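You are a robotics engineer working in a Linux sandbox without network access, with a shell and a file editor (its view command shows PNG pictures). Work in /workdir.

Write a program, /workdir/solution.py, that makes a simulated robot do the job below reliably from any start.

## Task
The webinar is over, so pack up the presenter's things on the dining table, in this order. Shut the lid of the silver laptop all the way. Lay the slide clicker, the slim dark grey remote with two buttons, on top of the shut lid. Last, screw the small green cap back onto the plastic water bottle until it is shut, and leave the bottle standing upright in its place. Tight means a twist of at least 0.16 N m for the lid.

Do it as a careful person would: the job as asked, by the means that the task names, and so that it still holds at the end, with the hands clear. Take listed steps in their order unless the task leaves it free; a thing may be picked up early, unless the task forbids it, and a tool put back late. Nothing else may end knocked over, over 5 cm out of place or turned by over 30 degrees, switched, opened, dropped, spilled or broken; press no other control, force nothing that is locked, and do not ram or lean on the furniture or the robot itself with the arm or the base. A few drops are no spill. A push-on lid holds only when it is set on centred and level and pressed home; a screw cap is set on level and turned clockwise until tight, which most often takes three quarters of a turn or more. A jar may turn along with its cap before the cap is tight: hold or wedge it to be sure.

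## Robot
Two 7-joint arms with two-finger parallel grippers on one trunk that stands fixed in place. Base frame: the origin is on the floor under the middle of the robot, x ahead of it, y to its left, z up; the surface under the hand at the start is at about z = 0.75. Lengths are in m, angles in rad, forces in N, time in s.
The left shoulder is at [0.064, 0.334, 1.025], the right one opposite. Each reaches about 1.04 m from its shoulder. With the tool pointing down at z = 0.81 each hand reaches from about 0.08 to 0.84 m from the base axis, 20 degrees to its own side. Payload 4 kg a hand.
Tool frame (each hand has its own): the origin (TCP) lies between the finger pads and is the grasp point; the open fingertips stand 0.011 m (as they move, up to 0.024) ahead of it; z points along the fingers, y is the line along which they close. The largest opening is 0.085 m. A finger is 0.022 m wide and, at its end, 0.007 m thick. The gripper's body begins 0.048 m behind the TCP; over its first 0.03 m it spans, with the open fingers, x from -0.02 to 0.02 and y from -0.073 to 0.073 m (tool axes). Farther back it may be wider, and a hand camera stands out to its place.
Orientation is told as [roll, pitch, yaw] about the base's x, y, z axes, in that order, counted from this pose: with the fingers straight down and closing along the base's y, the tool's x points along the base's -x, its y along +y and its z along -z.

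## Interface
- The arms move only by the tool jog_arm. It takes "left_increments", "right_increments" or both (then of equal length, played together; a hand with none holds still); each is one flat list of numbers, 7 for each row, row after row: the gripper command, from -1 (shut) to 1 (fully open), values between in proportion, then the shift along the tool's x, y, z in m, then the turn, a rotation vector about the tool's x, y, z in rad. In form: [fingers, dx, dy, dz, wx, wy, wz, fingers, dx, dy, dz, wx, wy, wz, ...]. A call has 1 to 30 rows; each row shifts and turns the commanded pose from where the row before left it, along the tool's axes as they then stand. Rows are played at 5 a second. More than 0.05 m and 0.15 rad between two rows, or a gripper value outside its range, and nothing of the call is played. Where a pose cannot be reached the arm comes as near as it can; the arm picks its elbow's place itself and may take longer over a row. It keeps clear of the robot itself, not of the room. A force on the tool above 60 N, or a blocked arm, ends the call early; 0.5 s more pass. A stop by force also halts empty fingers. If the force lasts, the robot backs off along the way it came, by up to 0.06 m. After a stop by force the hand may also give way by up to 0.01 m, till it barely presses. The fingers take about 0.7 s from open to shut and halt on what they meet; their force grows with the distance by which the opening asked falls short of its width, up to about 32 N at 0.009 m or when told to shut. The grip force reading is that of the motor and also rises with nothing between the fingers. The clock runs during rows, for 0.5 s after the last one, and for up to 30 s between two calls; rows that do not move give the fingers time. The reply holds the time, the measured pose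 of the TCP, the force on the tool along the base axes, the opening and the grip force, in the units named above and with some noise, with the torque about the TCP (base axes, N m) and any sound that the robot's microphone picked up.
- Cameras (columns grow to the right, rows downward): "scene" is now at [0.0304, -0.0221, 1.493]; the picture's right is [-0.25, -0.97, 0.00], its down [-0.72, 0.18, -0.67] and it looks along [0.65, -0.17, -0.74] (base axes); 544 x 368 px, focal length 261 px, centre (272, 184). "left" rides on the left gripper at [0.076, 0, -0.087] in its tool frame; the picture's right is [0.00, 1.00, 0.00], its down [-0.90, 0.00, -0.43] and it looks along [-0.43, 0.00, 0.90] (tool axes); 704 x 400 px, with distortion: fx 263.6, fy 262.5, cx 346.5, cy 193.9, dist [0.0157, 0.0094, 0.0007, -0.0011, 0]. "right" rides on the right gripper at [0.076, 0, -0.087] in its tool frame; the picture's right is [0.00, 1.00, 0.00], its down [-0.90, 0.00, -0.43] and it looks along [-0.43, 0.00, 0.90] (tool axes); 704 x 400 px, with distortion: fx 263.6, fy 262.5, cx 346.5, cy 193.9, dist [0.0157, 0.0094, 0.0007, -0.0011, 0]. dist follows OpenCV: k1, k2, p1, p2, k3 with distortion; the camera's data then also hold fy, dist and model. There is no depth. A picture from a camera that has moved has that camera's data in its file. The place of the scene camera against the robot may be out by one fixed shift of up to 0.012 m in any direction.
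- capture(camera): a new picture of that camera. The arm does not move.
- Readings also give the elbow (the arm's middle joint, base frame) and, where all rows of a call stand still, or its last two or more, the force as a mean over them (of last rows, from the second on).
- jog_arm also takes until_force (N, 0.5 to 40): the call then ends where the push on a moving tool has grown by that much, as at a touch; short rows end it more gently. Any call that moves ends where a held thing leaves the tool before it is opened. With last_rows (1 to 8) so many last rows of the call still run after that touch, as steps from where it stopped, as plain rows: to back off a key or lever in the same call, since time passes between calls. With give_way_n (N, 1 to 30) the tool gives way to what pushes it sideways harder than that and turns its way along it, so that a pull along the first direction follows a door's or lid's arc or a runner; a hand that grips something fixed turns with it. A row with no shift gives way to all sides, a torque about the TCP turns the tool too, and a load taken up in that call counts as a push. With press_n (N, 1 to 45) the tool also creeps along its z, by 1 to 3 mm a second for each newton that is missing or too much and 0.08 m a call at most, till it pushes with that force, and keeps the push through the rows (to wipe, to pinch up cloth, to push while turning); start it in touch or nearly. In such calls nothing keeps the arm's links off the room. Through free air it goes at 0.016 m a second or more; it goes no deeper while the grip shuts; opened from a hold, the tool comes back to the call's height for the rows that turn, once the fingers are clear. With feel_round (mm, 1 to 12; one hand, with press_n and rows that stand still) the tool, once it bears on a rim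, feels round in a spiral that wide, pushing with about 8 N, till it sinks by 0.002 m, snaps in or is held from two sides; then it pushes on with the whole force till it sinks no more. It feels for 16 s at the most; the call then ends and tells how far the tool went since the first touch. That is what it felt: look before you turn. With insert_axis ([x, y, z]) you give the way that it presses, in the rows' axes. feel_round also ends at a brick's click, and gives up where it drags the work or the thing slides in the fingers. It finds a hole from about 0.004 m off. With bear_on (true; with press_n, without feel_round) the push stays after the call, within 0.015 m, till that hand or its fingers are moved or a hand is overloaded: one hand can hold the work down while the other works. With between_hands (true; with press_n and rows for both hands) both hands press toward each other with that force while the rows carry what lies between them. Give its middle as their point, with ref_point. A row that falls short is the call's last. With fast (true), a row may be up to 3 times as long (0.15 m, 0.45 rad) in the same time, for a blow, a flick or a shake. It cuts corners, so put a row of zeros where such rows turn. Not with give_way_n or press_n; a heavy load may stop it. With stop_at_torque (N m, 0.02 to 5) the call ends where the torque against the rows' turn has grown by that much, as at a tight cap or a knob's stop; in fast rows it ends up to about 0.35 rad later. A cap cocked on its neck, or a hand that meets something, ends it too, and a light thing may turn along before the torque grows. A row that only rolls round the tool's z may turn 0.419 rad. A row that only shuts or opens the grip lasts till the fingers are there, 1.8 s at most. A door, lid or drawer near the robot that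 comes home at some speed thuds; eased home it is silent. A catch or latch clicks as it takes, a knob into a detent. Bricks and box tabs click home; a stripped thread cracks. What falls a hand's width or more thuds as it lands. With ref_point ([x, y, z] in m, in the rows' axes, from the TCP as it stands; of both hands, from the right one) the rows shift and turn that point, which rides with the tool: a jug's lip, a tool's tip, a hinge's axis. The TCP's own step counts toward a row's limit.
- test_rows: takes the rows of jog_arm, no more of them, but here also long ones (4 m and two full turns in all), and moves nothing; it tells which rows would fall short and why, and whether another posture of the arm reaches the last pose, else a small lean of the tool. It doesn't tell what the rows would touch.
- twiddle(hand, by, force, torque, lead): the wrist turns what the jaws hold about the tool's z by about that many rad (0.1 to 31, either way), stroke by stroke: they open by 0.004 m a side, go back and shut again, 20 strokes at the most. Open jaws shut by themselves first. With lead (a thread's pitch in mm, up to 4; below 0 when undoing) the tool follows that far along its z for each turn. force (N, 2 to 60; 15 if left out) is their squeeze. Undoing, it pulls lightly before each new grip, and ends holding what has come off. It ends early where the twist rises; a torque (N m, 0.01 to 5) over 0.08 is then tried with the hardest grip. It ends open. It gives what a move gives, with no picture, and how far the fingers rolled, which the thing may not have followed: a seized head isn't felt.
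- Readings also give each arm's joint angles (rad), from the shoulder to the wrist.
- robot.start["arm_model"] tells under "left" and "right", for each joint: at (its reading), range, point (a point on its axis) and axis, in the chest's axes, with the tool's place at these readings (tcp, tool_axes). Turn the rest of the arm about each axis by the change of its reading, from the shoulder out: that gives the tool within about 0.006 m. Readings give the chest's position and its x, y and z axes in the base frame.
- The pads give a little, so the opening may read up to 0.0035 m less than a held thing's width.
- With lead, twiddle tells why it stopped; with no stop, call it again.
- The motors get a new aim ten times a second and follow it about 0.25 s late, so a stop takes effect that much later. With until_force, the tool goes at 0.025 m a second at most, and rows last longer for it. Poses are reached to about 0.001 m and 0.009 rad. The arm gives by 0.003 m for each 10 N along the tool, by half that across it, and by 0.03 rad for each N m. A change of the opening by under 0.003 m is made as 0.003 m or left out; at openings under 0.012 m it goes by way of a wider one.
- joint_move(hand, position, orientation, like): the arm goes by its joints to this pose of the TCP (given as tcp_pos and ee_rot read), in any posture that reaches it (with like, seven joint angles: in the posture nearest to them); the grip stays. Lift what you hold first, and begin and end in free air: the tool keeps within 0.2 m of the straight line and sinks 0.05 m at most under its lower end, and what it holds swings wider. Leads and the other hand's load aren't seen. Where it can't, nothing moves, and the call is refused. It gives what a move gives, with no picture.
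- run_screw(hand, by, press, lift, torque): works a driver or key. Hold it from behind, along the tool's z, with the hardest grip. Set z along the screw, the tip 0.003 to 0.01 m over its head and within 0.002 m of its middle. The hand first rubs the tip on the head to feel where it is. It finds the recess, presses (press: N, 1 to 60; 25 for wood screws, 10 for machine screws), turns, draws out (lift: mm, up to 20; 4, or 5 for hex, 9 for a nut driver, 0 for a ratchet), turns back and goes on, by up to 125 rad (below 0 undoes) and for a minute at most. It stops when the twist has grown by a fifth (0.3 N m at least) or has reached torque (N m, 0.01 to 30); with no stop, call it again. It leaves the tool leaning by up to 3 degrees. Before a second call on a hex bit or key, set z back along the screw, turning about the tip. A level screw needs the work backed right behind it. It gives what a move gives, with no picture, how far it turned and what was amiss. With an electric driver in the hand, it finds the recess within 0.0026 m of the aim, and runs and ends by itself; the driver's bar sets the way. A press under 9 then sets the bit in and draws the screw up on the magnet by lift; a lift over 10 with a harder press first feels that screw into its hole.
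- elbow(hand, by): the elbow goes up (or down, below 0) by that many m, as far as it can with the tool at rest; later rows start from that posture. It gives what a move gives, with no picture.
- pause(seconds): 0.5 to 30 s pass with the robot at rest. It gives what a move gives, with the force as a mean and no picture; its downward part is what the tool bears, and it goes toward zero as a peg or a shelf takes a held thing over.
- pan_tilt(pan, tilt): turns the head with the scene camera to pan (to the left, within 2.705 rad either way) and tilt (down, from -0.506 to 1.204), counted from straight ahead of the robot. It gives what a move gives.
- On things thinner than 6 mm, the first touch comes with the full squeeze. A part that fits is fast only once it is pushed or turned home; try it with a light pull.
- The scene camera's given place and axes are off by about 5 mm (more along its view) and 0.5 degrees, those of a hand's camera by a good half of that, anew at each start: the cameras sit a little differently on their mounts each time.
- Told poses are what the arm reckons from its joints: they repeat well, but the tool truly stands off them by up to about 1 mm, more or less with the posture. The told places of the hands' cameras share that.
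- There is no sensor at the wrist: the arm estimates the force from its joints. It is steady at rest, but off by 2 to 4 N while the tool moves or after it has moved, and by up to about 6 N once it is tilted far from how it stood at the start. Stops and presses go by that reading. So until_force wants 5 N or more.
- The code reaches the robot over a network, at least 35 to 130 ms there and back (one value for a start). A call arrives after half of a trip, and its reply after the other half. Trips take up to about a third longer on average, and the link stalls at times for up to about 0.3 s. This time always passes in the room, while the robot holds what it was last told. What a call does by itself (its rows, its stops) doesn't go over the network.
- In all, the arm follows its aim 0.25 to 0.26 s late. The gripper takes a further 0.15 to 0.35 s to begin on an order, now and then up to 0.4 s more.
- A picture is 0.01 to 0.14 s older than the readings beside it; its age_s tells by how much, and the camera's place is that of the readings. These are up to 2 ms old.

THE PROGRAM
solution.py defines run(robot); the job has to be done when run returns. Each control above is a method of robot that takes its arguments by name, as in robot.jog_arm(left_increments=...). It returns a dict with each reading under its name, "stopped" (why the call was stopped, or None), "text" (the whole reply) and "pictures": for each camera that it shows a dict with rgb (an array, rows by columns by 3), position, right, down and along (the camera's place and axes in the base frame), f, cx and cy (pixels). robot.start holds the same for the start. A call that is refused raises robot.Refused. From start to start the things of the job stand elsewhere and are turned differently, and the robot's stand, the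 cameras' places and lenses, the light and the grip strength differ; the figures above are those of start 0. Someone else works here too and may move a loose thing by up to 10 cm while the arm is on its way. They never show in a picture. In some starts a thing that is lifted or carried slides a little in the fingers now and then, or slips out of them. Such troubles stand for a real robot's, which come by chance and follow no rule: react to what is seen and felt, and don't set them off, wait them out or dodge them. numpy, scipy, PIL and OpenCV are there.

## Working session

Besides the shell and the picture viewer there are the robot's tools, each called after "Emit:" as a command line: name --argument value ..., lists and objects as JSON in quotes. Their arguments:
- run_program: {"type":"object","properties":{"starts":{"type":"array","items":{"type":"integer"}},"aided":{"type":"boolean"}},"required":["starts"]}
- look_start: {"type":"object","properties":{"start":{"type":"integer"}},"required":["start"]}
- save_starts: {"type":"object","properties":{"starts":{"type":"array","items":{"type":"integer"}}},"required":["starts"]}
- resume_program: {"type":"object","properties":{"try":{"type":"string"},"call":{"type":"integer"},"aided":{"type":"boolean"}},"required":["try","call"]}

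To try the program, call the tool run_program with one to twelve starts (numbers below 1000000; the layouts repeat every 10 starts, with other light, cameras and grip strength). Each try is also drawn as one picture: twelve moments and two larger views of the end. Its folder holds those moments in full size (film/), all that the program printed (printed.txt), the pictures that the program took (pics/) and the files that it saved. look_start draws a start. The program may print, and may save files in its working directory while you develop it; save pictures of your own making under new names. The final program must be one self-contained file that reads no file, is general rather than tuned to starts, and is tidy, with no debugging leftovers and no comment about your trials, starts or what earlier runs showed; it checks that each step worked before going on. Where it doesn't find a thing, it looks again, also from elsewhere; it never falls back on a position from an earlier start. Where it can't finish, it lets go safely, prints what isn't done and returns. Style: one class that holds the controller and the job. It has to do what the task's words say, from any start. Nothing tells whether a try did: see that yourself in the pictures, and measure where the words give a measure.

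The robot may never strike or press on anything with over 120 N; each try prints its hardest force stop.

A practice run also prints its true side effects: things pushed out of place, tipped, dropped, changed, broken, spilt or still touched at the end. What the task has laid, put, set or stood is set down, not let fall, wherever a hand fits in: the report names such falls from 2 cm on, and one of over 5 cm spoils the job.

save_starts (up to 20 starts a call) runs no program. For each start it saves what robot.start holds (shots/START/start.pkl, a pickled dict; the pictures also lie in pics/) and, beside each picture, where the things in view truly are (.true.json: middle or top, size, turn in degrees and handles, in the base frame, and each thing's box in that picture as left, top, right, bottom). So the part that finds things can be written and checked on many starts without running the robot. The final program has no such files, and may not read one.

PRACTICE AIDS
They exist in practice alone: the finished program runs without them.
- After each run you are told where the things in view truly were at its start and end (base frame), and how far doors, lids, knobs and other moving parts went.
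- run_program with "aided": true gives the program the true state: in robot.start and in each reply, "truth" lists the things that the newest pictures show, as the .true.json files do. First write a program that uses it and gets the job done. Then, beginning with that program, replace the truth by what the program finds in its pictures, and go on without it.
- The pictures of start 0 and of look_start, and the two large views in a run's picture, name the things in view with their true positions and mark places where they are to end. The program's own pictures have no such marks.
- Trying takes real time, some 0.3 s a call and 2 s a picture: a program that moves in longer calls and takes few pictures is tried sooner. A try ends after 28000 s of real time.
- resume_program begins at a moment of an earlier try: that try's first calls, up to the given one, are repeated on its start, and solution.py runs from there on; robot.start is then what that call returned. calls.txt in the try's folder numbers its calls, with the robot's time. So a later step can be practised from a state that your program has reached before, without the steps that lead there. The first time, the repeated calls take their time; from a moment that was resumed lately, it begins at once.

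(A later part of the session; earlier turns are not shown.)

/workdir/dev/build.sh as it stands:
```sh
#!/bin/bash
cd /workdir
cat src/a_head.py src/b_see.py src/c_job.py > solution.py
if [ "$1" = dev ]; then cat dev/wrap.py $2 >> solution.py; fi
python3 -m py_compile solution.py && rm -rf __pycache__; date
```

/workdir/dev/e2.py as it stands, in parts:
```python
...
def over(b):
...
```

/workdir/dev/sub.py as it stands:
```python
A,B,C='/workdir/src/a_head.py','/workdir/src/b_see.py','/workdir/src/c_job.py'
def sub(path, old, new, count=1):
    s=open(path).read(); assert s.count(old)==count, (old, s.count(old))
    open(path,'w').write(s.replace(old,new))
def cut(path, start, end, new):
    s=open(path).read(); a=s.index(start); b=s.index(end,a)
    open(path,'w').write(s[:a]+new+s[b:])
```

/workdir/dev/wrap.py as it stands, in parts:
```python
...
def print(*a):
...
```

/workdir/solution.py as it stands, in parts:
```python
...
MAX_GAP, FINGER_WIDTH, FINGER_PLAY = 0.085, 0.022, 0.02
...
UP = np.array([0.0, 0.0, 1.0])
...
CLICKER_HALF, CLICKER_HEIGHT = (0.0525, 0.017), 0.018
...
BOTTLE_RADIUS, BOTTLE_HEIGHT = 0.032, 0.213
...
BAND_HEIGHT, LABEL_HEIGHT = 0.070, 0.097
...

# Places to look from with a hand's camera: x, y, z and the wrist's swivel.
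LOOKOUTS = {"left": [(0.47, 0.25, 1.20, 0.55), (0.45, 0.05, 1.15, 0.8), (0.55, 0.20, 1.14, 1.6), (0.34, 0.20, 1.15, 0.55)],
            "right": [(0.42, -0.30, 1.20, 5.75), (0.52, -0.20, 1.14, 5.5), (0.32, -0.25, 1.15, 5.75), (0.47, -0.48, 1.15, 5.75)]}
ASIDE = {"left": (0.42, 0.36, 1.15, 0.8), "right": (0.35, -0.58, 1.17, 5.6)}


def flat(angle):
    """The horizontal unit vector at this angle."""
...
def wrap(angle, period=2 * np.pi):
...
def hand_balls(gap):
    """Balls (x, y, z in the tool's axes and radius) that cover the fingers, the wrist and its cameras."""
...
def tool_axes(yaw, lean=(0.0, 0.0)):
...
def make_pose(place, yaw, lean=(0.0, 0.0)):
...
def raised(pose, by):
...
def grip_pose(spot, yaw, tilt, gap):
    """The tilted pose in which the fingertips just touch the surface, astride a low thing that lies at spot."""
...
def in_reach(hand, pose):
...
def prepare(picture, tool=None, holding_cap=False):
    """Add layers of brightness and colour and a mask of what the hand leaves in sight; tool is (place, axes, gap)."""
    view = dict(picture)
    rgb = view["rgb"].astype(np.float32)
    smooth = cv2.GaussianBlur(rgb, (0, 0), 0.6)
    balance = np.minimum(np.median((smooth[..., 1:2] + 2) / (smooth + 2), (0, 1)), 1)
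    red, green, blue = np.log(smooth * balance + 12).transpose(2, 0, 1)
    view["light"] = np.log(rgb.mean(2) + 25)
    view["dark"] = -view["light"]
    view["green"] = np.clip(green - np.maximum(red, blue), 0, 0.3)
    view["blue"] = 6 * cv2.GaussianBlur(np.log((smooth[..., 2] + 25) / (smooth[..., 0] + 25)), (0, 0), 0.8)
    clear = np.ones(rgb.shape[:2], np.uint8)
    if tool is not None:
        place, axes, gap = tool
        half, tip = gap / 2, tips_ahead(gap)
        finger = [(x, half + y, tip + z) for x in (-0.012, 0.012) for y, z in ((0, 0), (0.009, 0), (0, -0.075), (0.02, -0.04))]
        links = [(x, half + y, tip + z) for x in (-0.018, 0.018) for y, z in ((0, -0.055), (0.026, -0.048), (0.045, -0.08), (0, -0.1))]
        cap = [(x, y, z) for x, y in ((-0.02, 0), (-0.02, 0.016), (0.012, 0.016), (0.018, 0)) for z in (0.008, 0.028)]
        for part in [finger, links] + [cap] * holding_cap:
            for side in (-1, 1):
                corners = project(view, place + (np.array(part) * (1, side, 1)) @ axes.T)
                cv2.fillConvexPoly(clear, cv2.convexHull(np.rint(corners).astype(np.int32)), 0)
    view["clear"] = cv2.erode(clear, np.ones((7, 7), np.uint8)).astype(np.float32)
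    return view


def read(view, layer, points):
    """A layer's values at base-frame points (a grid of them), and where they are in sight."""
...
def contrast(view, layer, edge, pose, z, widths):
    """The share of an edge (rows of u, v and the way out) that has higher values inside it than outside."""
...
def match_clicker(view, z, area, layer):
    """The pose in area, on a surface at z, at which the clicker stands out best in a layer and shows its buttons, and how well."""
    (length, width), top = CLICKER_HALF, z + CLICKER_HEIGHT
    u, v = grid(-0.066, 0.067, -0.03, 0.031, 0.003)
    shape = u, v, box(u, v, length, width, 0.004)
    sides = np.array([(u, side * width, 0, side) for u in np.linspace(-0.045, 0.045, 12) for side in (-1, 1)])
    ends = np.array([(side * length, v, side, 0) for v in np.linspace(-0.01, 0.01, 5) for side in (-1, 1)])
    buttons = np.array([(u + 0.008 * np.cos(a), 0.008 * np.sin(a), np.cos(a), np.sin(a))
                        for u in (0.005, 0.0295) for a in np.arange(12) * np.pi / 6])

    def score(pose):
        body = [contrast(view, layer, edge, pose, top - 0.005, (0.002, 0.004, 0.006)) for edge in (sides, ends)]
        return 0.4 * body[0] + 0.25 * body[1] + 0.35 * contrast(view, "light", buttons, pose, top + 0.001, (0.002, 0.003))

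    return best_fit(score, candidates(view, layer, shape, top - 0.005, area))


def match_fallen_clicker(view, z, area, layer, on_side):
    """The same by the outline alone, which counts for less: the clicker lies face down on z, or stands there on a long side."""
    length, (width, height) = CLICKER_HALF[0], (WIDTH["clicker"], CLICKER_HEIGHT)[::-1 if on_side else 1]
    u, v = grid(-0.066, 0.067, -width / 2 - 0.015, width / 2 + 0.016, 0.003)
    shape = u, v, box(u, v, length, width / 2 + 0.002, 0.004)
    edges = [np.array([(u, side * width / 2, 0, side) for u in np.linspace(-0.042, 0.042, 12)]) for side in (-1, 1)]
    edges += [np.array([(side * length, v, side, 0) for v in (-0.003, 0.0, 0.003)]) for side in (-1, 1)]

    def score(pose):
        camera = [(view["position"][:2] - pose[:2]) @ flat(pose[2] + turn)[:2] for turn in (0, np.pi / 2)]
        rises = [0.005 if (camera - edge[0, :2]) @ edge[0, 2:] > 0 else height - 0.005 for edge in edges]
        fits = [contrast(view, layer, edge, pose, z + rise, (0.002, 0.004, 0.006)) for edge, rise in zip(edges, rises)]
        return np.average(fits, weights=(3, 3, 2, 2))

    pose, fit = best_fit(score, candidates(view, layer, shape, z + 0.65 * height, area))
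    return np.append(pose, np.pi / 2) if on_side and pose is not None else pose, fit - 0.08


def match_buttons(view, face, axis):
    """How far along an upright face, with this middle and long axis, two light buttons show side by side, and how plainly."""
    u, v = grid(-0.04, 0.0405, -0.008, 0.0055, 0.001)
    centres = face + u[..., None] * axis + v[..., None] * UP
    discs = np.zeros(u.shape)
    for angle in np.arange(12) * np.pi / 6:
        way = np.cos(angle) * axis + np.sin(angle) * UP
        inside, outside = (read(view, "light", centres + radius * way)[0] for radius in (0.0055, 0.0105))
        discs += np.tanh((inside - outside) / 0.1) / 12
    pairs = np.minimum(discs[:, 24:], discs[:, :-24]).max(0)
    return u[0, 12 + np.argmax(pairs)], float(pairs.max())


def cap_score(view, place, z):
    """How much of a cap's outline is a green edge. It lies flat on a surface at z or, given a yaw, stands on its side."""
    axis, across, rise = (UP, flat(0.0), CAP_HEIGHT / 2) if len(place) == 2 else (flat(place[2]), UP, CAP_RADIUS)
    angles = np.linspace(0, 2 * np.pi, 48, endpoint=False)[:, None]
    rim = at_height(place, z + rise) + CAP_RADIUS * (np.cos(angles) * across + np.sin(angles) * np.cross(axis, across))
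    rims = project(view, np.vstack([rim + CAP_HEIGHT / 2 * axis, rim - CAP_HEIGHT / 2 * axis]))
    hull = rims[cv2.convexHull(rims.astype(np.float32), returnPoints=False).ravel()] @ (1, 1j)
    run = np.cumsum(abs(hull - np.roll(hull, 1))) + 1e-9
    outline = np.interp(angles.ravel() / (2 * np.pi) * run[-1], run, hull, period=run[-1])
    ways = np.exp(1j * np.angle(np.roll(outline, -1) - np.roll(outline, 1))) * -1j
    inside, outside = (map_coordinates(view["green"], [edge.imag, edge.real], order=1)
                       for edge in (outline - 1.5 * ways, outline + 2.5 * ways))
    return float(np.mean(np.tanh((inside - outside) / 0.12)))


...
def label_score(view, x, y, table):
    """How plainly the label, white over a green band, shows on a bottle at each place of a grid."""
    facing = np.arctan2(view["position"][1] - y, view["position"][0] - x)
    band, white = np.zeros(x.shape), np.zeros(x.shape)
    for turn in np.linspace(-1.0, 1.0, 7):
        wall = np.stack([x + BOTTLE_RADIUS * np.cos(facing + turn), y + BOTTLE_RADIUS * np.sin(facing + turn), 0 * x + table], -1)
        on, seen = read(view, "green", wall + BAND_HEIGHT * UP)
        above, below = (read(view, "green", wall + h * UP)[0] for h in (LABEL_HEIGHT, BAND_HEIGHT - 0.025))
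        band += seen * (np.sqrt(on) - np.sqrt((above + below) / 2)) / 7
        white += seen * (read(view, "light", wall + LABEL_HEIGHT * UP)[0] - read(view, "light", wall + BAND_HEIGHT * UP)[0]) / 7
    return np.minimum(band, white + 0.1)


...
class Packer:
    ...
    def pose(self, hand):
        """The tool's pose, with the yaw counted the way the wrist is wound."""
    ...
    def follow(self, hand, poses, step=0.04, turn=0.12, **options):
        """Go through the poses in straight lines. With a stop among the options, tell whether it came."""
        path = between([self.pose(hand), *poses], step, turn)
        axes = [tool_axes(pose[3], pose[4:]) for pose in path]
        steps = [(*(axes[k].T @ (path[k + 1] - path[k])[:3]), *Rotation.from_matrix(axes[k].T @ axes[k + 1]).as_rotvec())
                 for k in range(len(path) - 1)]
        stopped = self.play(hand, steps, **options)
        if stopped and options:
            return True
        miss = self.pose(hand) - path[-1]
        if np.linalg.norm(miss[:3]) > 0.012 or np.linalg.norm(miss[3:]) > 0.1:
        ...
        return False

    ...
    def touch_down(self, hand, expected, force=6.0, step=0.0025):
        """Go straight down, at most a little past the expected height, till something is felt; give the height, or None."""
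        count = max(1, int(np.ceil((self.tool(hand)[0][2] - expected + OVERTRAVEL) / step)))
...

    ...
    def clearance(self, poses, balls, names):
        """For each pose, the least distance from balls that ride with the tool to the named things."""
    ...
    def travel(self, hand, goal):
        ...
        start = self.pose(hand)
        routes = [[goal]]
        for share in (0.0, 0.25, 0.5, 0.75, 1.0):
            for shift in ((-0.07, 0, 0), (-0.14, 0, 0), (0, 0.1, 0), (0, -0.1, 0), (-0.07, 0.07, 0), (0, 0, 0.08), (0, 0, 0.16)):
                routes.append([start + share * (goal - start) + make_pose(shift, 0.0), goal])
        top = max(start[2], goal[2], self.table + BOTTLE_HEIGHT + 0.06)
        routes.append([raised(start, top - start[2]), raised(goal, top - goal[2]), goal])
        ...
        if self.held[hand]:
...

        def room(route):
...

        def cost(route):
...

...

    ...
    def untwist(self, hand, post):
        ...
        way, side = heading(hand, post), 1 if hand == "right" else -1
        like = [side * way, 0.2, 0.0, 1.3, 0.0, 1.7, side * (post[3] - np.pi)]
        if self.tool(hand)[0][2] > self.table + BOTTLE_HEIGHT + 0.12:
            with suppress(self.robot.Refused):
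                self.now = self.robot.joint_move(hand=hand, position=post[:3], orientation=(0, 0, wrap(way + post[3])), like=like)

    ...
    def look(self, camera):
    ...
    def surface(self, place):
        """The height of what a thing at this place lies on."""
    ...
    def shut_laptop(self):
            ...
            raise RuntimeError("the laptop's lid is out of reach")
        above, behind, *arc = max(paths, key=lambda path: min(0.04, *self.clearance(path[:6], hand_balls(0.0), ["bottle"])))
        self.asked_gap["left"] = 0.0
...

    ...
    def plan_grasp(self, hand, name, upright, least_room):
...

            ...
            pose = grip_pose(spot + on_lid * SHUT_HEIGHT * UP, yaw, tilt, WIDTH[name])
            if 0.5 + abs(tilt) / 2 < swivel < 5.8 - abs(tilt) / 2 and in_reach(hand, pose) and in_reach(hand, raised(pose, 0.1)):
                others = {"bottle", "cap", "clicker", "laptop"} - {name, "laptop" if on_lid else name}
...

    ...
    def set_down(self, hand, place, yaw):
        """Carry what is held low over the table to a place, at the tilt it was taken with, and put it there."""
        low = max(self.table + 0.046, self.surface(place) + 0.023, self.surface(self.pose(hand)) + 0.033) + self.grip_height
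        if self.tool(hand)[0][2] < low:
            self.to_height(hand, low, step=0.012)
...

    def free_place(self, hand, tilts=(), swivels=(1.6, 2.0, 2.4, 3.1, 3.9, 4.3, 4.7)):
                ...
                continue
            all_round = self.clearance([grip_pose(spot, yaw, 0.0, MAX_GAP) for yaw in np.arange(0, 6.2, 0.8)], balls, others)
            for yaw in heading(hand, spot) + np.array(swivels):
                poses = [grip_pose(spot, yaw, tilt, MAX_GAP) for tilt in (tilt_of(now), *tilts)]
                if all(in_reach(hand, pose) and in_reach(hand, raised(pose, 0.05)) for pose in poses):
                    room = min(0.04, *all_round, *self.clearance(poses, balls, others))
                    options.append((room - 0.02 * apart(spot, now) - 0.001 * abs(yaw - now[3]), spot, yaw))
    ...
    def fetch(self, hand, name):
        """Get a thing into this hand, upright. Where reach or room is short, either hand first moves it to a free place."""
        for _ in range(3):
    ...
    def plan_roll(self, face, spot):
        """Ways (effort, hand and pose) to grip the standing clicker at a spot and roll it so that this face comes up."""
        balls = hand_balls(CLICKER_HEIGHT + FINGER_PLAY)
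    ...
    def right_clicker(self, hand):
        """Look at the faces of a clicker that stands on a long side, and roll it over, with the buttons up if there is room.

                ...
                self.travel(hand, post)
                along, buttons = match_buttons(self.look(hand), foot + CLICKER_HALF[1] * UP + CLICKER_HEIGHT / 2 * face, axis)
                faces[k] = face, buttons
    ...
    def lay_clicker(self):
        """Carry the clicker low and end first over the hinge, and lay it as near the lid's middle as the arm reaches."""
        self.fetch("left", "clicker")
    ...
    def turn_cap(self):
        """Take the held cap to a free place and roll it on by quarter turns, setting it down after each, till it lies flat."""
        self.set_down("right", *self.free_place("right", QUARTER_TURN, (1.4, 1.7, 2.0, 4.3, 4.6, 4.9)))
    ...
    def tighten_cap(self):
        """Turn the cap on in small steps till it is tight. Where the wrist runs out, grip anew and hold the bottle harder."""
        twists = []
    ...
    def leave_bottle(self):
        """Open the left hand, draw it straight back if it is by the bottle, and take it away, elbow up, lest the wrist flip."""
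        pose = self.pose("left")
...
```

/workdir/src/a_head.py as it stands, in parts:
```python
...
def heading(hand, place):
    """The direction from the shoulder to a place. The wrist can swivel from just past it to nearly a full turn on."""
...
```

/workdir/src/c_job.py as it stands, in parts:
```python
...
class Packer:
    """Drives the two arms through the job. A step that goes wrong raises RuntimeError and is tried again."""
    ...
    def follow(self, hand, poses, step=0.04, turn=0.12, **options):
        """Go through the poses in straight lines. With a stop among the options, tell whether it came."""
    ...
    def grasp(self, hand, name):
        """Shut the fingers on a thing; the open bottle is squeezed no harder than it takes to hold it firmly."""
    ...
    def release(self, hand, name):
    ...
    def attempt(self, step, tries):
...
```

```bash
cd /workdir && cp -r src dev/src_v2a && python3 - <<'EOF'
import sys; sys.path.insert(0,'dev')
from sub import *
cut(A,'LOOKOUTS = {','ASIDE = {','''LOOKOUTS = {
    "left": [(0.47, 0.25, 1.20, 0.55), (0.45, 0.05, 1.15, 0.8), (0.55, 0.20, 1.14, 1.6), (0.34, 0.20, 1.15, 0.55)],
    "right": [(0.42, -0.30, 1.20, 5.75), (0.52, -0.20, 1.14, 5.5), (0.32, -0.25, 1.15, 5.75), (0.47, -0.48, 1.15, 5.75)]}
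''')
sub(B,'''for x in (-0.012, 0.012) for y, z in ((0, 0), (0.009''','''for x in (-0.012, 0.012)
                  for y, z in ((0, 0), (0.009''')
sub(B,'''for x in (-0.018, 0.018) for y, z in ((0, -0.055)''','''for x in (-0.018, 0.018)
                 for y, z in ((0, -0.055)''')
sub(B,'"""The pose in area, on a surface at z, at which the clicker stands out best in a layer and shows its buttons, and how well."""','"""The pose in area, on a surface at z, at which the clicker and its buttons stand out best, and how well."""')
sub(B,'''        return 0.4 * body[0] + 0.25 * body[1] + 0.35 * contrast(view, "light", buttons, pose, top + 0.001, (0.002, 0.003))''','''        discs = contrast(view, "light", buttons, pose, top + 0.001, (0.002, 0.003))
        return 0.4 * body[0] + 0.25 * body[1] + 0.35 * discs''')
sub(B,'"""The same by the outline alone, which counts for less: the clicker lies face down on z, or stands there on a long side."""','"""The same by the outline alone, which counts for less: the clicker lies face down or stands on a long side."""')
sub(B,'"""How far along an upright face, with this middle and long axis, two light buttons show side by side, and how plainly."""','"""How far along an upright face, with this middle and long axis, two light buttons show, and how plainly."""')
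sub(B,'''"""How much of a cap's outline is a green edge. It lies flat on a surface at z or, given a yaw, stands on its side."""''','''"""How much of a cap's outline is a green edge. It lies flat at height z or, given a yaw, stands on its side."""''')
cut(B,'''    band, white = np.zeros(x.shape), np.zeros(x.shape)''','''    return np.minimum(band, white + 0.1)''','''    foot = np.stack([x, y, np.full_like(x, table)], -1)
    band, white = np.zeros(x.shape), np.zeros(x.shape)
    for turn in np.linspace(-1.0, 1.0, 7):
        wall = foot + BOTTLE_RADIUS * np.stack([np.cos(facing + turn), np.sin(facing + turn), 0 * x], -1)
        on, seen = read(view, "green", wall + BAND_HEIGHT * UP)
        above, below = (read(view, "green", wall + h * UP)[0] for h in (LABEL_HEIGHT, BAND_HEIGHT - 0.025))
        upper, lower = (read(view, "light", wall + h * UP)[0] for h in (LABEL_HEIGHT, BAND_HEIGHT))
        band += seen * (np.sqrt(on) - np.sqrt((above + below) / 2)) / 7
        white += seen * (upper - lower) / 7
''')
sub(C,'''        axes = [tool_axes(pose[3], pose[4:]) for pose in path]
        steps = [(*(axes[k].T @ (path[k + 1] - path[k])[:3]), *Rotation.from_matrix(axes[k].T @ axes[k + 1]).as_rotvec())
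                 for k in range(len(path) - 1)]''','''        axes = [tool_axes(pose[3], pose[4:]) for pose in path]
        steps = [(*(shift[:3] @ old), *Rotation.from_matrix(old.T @ new).as_rotvec())
                 for shift, old, new in zip(np.diff(path, axis=0), axes, axes[1:])]''')
sub(C,'"""Go straight down, at most a little past the expected height, till something is felt; give the height, or None."""','"""Go down, at most a little past the expected height, till something is felt; give the height, or None."""')
sub(C,'''        routes = [[goal]]
        for share in (0.0, 0.25, 0.5, 0.75, 1.0):
            for shift in ((-0.07, 0, 0), (-0.14, 0, 0), (0, 0.1, 0), (0, -0.1, 0), (-0.07, 0.07, 0), (0, 0, 0.08), (0, 0, 0.16)):
                routes.append([start + share * (goal - start) + make_pose(shift, 0.0), goal])
''','''        routes = [[goal]]
        for share, shift in product((0.0, 0.25, 0.5, 0.75, 1.0), DETOURS):
            routes.append([start + share * (goal - start) + make_pose(shift, 0.0), goal])
''')
sub(A,'''# Places to look from''','''# Shifts of a point on the straight way that may lead a hand round the bottle.
DETOURS = ((-0.07, 0, 0), (-0.14, 0, 0), (0, 0.1, 0), (0, -0.1, 0), (-0.07, 0.07, 0), (0, 0, 0.08), (0, 0, 0.16))

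# Places to look from''')
sub(C,'''        like = [side * way, 0.2, 0.0, 1.3, 0.0, 1.7, side * (post[3] - np.pi)]''','''        like = [side * way, 0.2, 0.0, 1.3, 0.0, 1.7, side * (post[3] - np.pi)]
        orientation = (0, 0, wrap(way + post[3]))''')
sub(C,'orientation=(0, 0, wrap(way + post[3])), like=like)','orientation=orientation, like=like)')
sub(C,'''        above, behind, *arc = max(paths, key=lambda path: min(0.04, *self.clearance(path[:6], hand_balls(0.0), ["bottle"])))''','''        rooms = [min(0.04, *self.clearance(path[:6], hand_balls(0.0), ["bottle"])) for path in paths]
        above, behind, *arc = paths[np.argmax(rooms)]''')
sub(C,'''            if 0.5 + abs(tilt) / 2 < swivel < 5.8 - abs(tilt) / 2 and in_reach(hand, pose) and in_reach(hand, raised(pose, 0.1)):''','''            wrist_free = 0.5 + abs(tilt) / 2 < swivel < 5.8 - abs(tilt) / 2
            if wrist_free and in_reach(hand, pose) and in_reach(hand, raised(pose, 0.1)):''')
sub(C,'''        low = max(self.table + 0.046, self.surface(place) + 0.023, self.surface(self.pose(hand)) + 0.033) + self.grip_height
''','''        underside = max(self.table + 0.046, self.surface(place) + 0.023, self.surface(self.pose(hand)) + 0.033)
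        low = underside + self.grip_height
''')
sub(C,'''            all_round = self.clearance([grip_pose(spot, yaw, 0.0, MAX_GAP) for yaw in np.arange(0, 6.2, 0.8)], balls, others)
''','''            all_round = [grip_pose(spot, yaw, 0.0, MAX_GAP) for yaw in np.arange(0, 6.2, 0.8)]
            room_to_swivel = self.clearance(all_round, balls, others).min()
''')
sub(C,'room = min(0.04, *all_round, *self','room = min(0.04, room_to_swivel, *self')
sub(C,'"""Get a thing into this hand, upright. Where reach or room is short, either hand first moves it to a free place."""','"""Get a thing into this hand, upright. Where reach or room is short, first move it to a free place."""')
sub(C,'"""Ways (effort, hand and pose) to grip the standing clicker at a spot and roll it so that this face comes up."""','"""Ways (effort, hand and pose) to grip the standing clicker at a spot and roll this face up."""')
sub(C,'"""Look at the faces of a clicker that stands on a long side, and roll it over, with the buttons up if there is room.','"""Look at the faces of a clicker that stands on a long side, and roll it over, buttons up if there is room.')
sub(C,'''                along, buttons = match_buttons(self.look(hand), foot + CLICKER_HALF[1] * UP + CLICKER_HEIGHT / 2 * face, axis)''','''                middle = foot + CLICKER_HALF[1] * UP + CLICKER_HEIGHT / 2 * face
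                along, buttons = match_buttons(self.look(hand), middle, axis)''')
sub(C,'''"""Carry the clicker low and end first over the hinge, and lay it as near the lid's middle as the arm reaches."""''','''"""Carry the clicker low and end first over the hinge, and lay it as near the lid's middle as is in reach."""''')
sub(C,'"""Take the held cap to a free place and roll it on by quarter turns, setting it down after each, till it lies flat."""','"""Take the held cap to a free place and roll it on by quarter turns, setting it down, till it lies flat."""')
sub(C,'"""Turn the cap on in small steps till it is tight. Where the wrist runs out, grip anew and hold the bottle harder."""','"""Turn the cap on in small steps till it is tight. Where the wrist runs out, grip anew and hold on harder."""')
sub(C,'"""Open the left hand, draw it straight back if it is by the bottle, and take it away, elbow up, lest the wrist flip."""','"""Open the left hand, draw it back from the bottle and take it away, elbow up, lest the wrist flip over."""')
EOF
awk 'length>120{print FILENAME":"FNR": "length}' src/*.py; dev/build.sh final; cp solution.py dev/final_v2.py
```

```text
src/a_head.py:53: 121
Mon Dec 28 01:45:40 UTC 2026
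```

```bash
cd /workdir && grep -E "run_cap_down|tighten|twist" runs/048_start22/log.txt | cut -c1-170 | sed -n '8,18p'; cat > dev/x_regrip.py <<'EOF'
MAXCALLS=120
def _main(log):
    P=Packer(log)
    P.where={'laptop':np.array([0.715,0.143,2.635]),'bottle':np.array([0.504,-0.447]),'clicker':np.array([0.715,0.145,1.06]),'cap':np.array([0.45,-0.15])}
    P.lid_shut=True; P.near_side=0.4; P.grip_height=0.026
    P.asked_gap={'right':0.0,'left':0.059}; P.held={'right':'cap','left':'bottle'}
    P.cap_on=True; P.cap_turned=4.2
    pose=P.pose('right'); print('===',pose,pose[3]-heading('right',pose),P.now['left_gripper_force'],P.now['left_finger_gap'])
    P.release('right','cap'); P.follow('right',[pose-make_pose((0,0,0),pose[3]-heading('right',pose)-0.5)]); P.grasp('right','cap')
    print('===',P.attempt(P.tighten_cap,1),P.now['left_gripper_force'],P.now['left_finger_gap']); print('===',P.attempt(P.stand_bottle,2))
EOF
dev/build.sh dev dev/x_regrip.py
```

```text
#85 t=172.0 r run_cap_down<screw_cap_on [0.5046, -0.4472, 0.9797] [-0.007, 0.003, 1.25] F [-1.4, 2.0, 5.7] Tz 0.05 g 0.0317 20.6
      twist 0.05 turned 0.0 zero 0.0
      twist 0.02 turned 0.0 zero 0.0
#88 t=175.0 r tighten_cap<_main [0.5046, -0.4474, 0.9797] [-0.009, 0.002, 1.206] F [-0.8, 2.0, 6.9] Tz 0.06 g 0.0317 21.3
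      twist 0.04 turned 4.25 zero 0.01
#90 t=177.0 r tighten_cap<_main [0.5046, -0.4469, 0.9797] [-0.006, 0.003, 1.15] F [-0.6, 3.1, 4.7] Tz 0.2 g 0.0317 20.5
      twist 0.14 turned 4.3 zero 0.01
#92 t=178.9 r tighten_cap<_main [0.5043, -0.4477, 0.9797] [-0.008, -0.002, 1.105] F [-1.3, 1.2, 5.9] Tz 0.17 g 0.0317 20.3
      twist 0.09 turned 4.35 zero 0.01
#94 t=180.9 r tighten_cap<_main [0.5046, -0.4474, 0.9795] [-0.012, -0.002, 1.056] F [-0.9, 0.5, 6.1] Tz 0.1 g 0.0317 20.5
      twist 0.13 turned 4.4 zero 0.01
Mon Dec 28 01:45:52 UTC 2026
```

Emit:
resume_program --try "048_start22" --call 87 --aided true

```text
start 22: the program ran to its end; ended at 241 s after 44 calls; force stops 0; side effects: none; picture: runs/051_start22/film.png
truly, at the start (base frame, m): laptop lid middle [0.645, 0.021, 0.872], turned to 101.5 degrees (shut 0.0, open 105.0); slide clicker middle [0.373, 0.01, 0.759], turned -48.0 degrees; laptop middle [0.717, 0.149, 0.759], turned 151.0 degrees; water bottle middle [0.504, -0.447, 0.856], turned -140.0 degrees; left mouse button middle [0.395, 0.159, 0.771], slid to -0.0 (shut 0.0, open 0.001); mouse wheel middle [0.382, 0.168, 0.772], turned to 0.0 degrees (shut 0.0, open 360.0); right mouse button middle [0.369, 0.176, 0.771], slid to -0.0 (shut 0.0, open 0.001); computer mouse middle [0.396, 0.189, 0.768], turned 146.0 degrees; power key middle [0.56, 0.133, 0.765], slid to -0.0 (shut 0.0, open 0.002); clicker back button middle [0.377, 0.006, 0.768], slid to -0.0 (shut 0.0, open 0.002); mouse pad middle [0.424, 0.202, 0.762], turned 0.0 degrees; delete key middle [0.573, 0.145, 0.765], slid to -0.0 (shut 0.0, open 0.002); louder key middle [0.578, 0.123, 0.765], slid to -0.0 (shut 0.0, open 0.002); clicker next button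 middle [0.393, -0.012, 0.768], slid to -0.0 (shut 0.0, open 0.002); lid middle [0.45, -0.15, 0.756], turned 0.0 degrees; backslash key middle [0.578, 0.165, 0.765], slid to -0.0 (shut 0.0, open 0.002)
truly, at the end (base frame, m): laptop lid middle [0.715, 0.143, 0.77], turned to -0.0 degrees (shut 0.0, open 105.0); slide clicker middle [0.715, 0.145, 0.782], turned 61.0 degrees; laptop middle [0.718, 0.149, 0.758], turned 151.0 degrees; water bottle middle [0.504, -0.447, 0.856], turned -141.0 degrees; lid middle [0.504, -0.447, 0.96], turned -147.0 degrees; microphone head middle [0.81, -0.59, 0.892], turned to 0.0 degrees (shut 0.0, open 60.0); USB stick middle [0.64, -0.65, 0.754], turned 20.0 degrees; mouse pad middle [0.424, 0.202, 0.762], turned 0.0 degrees; microphone mute button middle [0.776, -0.61, 0.767], slid to -0.0 (shut 0.0, open 0.002); computer mouse middle [0.396, 0.189, 0.768], turned 146.0 degrees; right mouse button middle [0.369, 0.176, 0.771], slid to -0.0 (shut 0.0, open 0.001); mouse wheel middle [0.382, 0.168, 0.772], turned to 0.0 degrees (shut 0.0, open 360.0); left mouse button middle [0.395, 0.159, 0.771], slid to -0.0 (shut 0.0, open 0.001); desk microphone middle [0.81, -0.59, 0.813], turned 0.0 degrees
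truly, parts that move: laptop lid turns from 0 (shut) to 105 (open) degrees: 101.5 at the start, -0 to 101.5 on the way, -0 at the end; left mouse button slides from 0 (shut) to 1 (open) mm: -0 at the start, -0 to -0 on the way, -0 at the end; mouse wheel turns from 0 (shut) to 360 (open) degrees: 0 at the start, 0 to 0 on the way, 0 at the end; right mouse button slides from 0 (shut) to 1 (open) mm: -0 at the start, -0 to -0 on the way, -0 at the end; power key slides from 0 (shut) to 2 (open) mm: -0 at the start, -0 to -0 on the way, -0 at the end; clicker back button slides from 0 (shut) to 2 (open) mm: -0 at the start, -0 to -0 on the way, -0 at the end; delete key slides from 0 (shut) to 2 (open) mm: -0 at the start, -0 to -0 on the way, -0 at the end; louder key slides from 0 (shut) to 2 (open) mm: -0 at the start, -0 to -0 on the way, -0 at the end
=== [ 0.5047 -0.4472  0.9795  1.25    0.0095 -0.0063] 1.5077054492708177 21.0 0.0624
The cap is tight after 0.77 turns, at 0.52 N m.
=== True 20.4 0.0624
=== joint_move left from [0.4203, 0.3595, 1.1512] [-0.972, 0.288, -1.215, 1.372, 0.267, 1.667, -0.284] to [-0.175, 0.117, -0.101, 1.403, 0.01, 1.625, 2.33]
=== True
```

```bash
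cd /workdir; python3 - <<'EOF'
import sys; sys.path.insert(0,'dev')
from sub import *
sub(A,'(0.42, -0.30, 1.20, 5.75), (0.52, -0.20, 1.14, 5.5), (0.32','(0.42, -0.3, 1.2, 5.75), (0.52, -0.2, 1.14, 5.5), (0.32')
sub(A,'(0.47, 0.25, 1.20, 0.55), (0.45, 0.05, 1.15, 0.8), (0.55, 0.20, 1.14, 1.6), (0.34, 0.20, 1.15, 0.55)','(0.47, 0.25, 1.2, 0.55), (0.45, 0.05, 1.15, 0.8), (0.55, 0.2, 1.14, 1.6), (0.34, 0.2, 1.15, 0.55)')
EOF
dev/build.sh final; cp solution.py dev/final_v2.py; cat dev/ends.py
```

```text
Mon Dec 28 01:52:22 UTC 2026
import cv2,glob,sys,numpy as np
ims=[]
for d in sorted(glob.glob(f'/workdir/runs/{sys.argv[1]}_start*')):
    f=sorted(glob.glob(d+'/pics/*_right.png'))[-1]
    a=cv2.resize(cv2.imread(f)[60:260,230:470],None,fx=1.25,fy=1.25); cv2.putText(a,d.split('start')[-1],(5,25),0,0.8,(0,255,255),2); ims.append(a)
n=5 if len(ims)<=10 else 6
ims+= [np.zeros_like(ims[0])]*(-len(ims)%n)
cv2.imwrite('/workdir/v/a.png',np.vstack([np.hstack(ims[i:i+n]) for i in range(0,len(ims),n)]))
```

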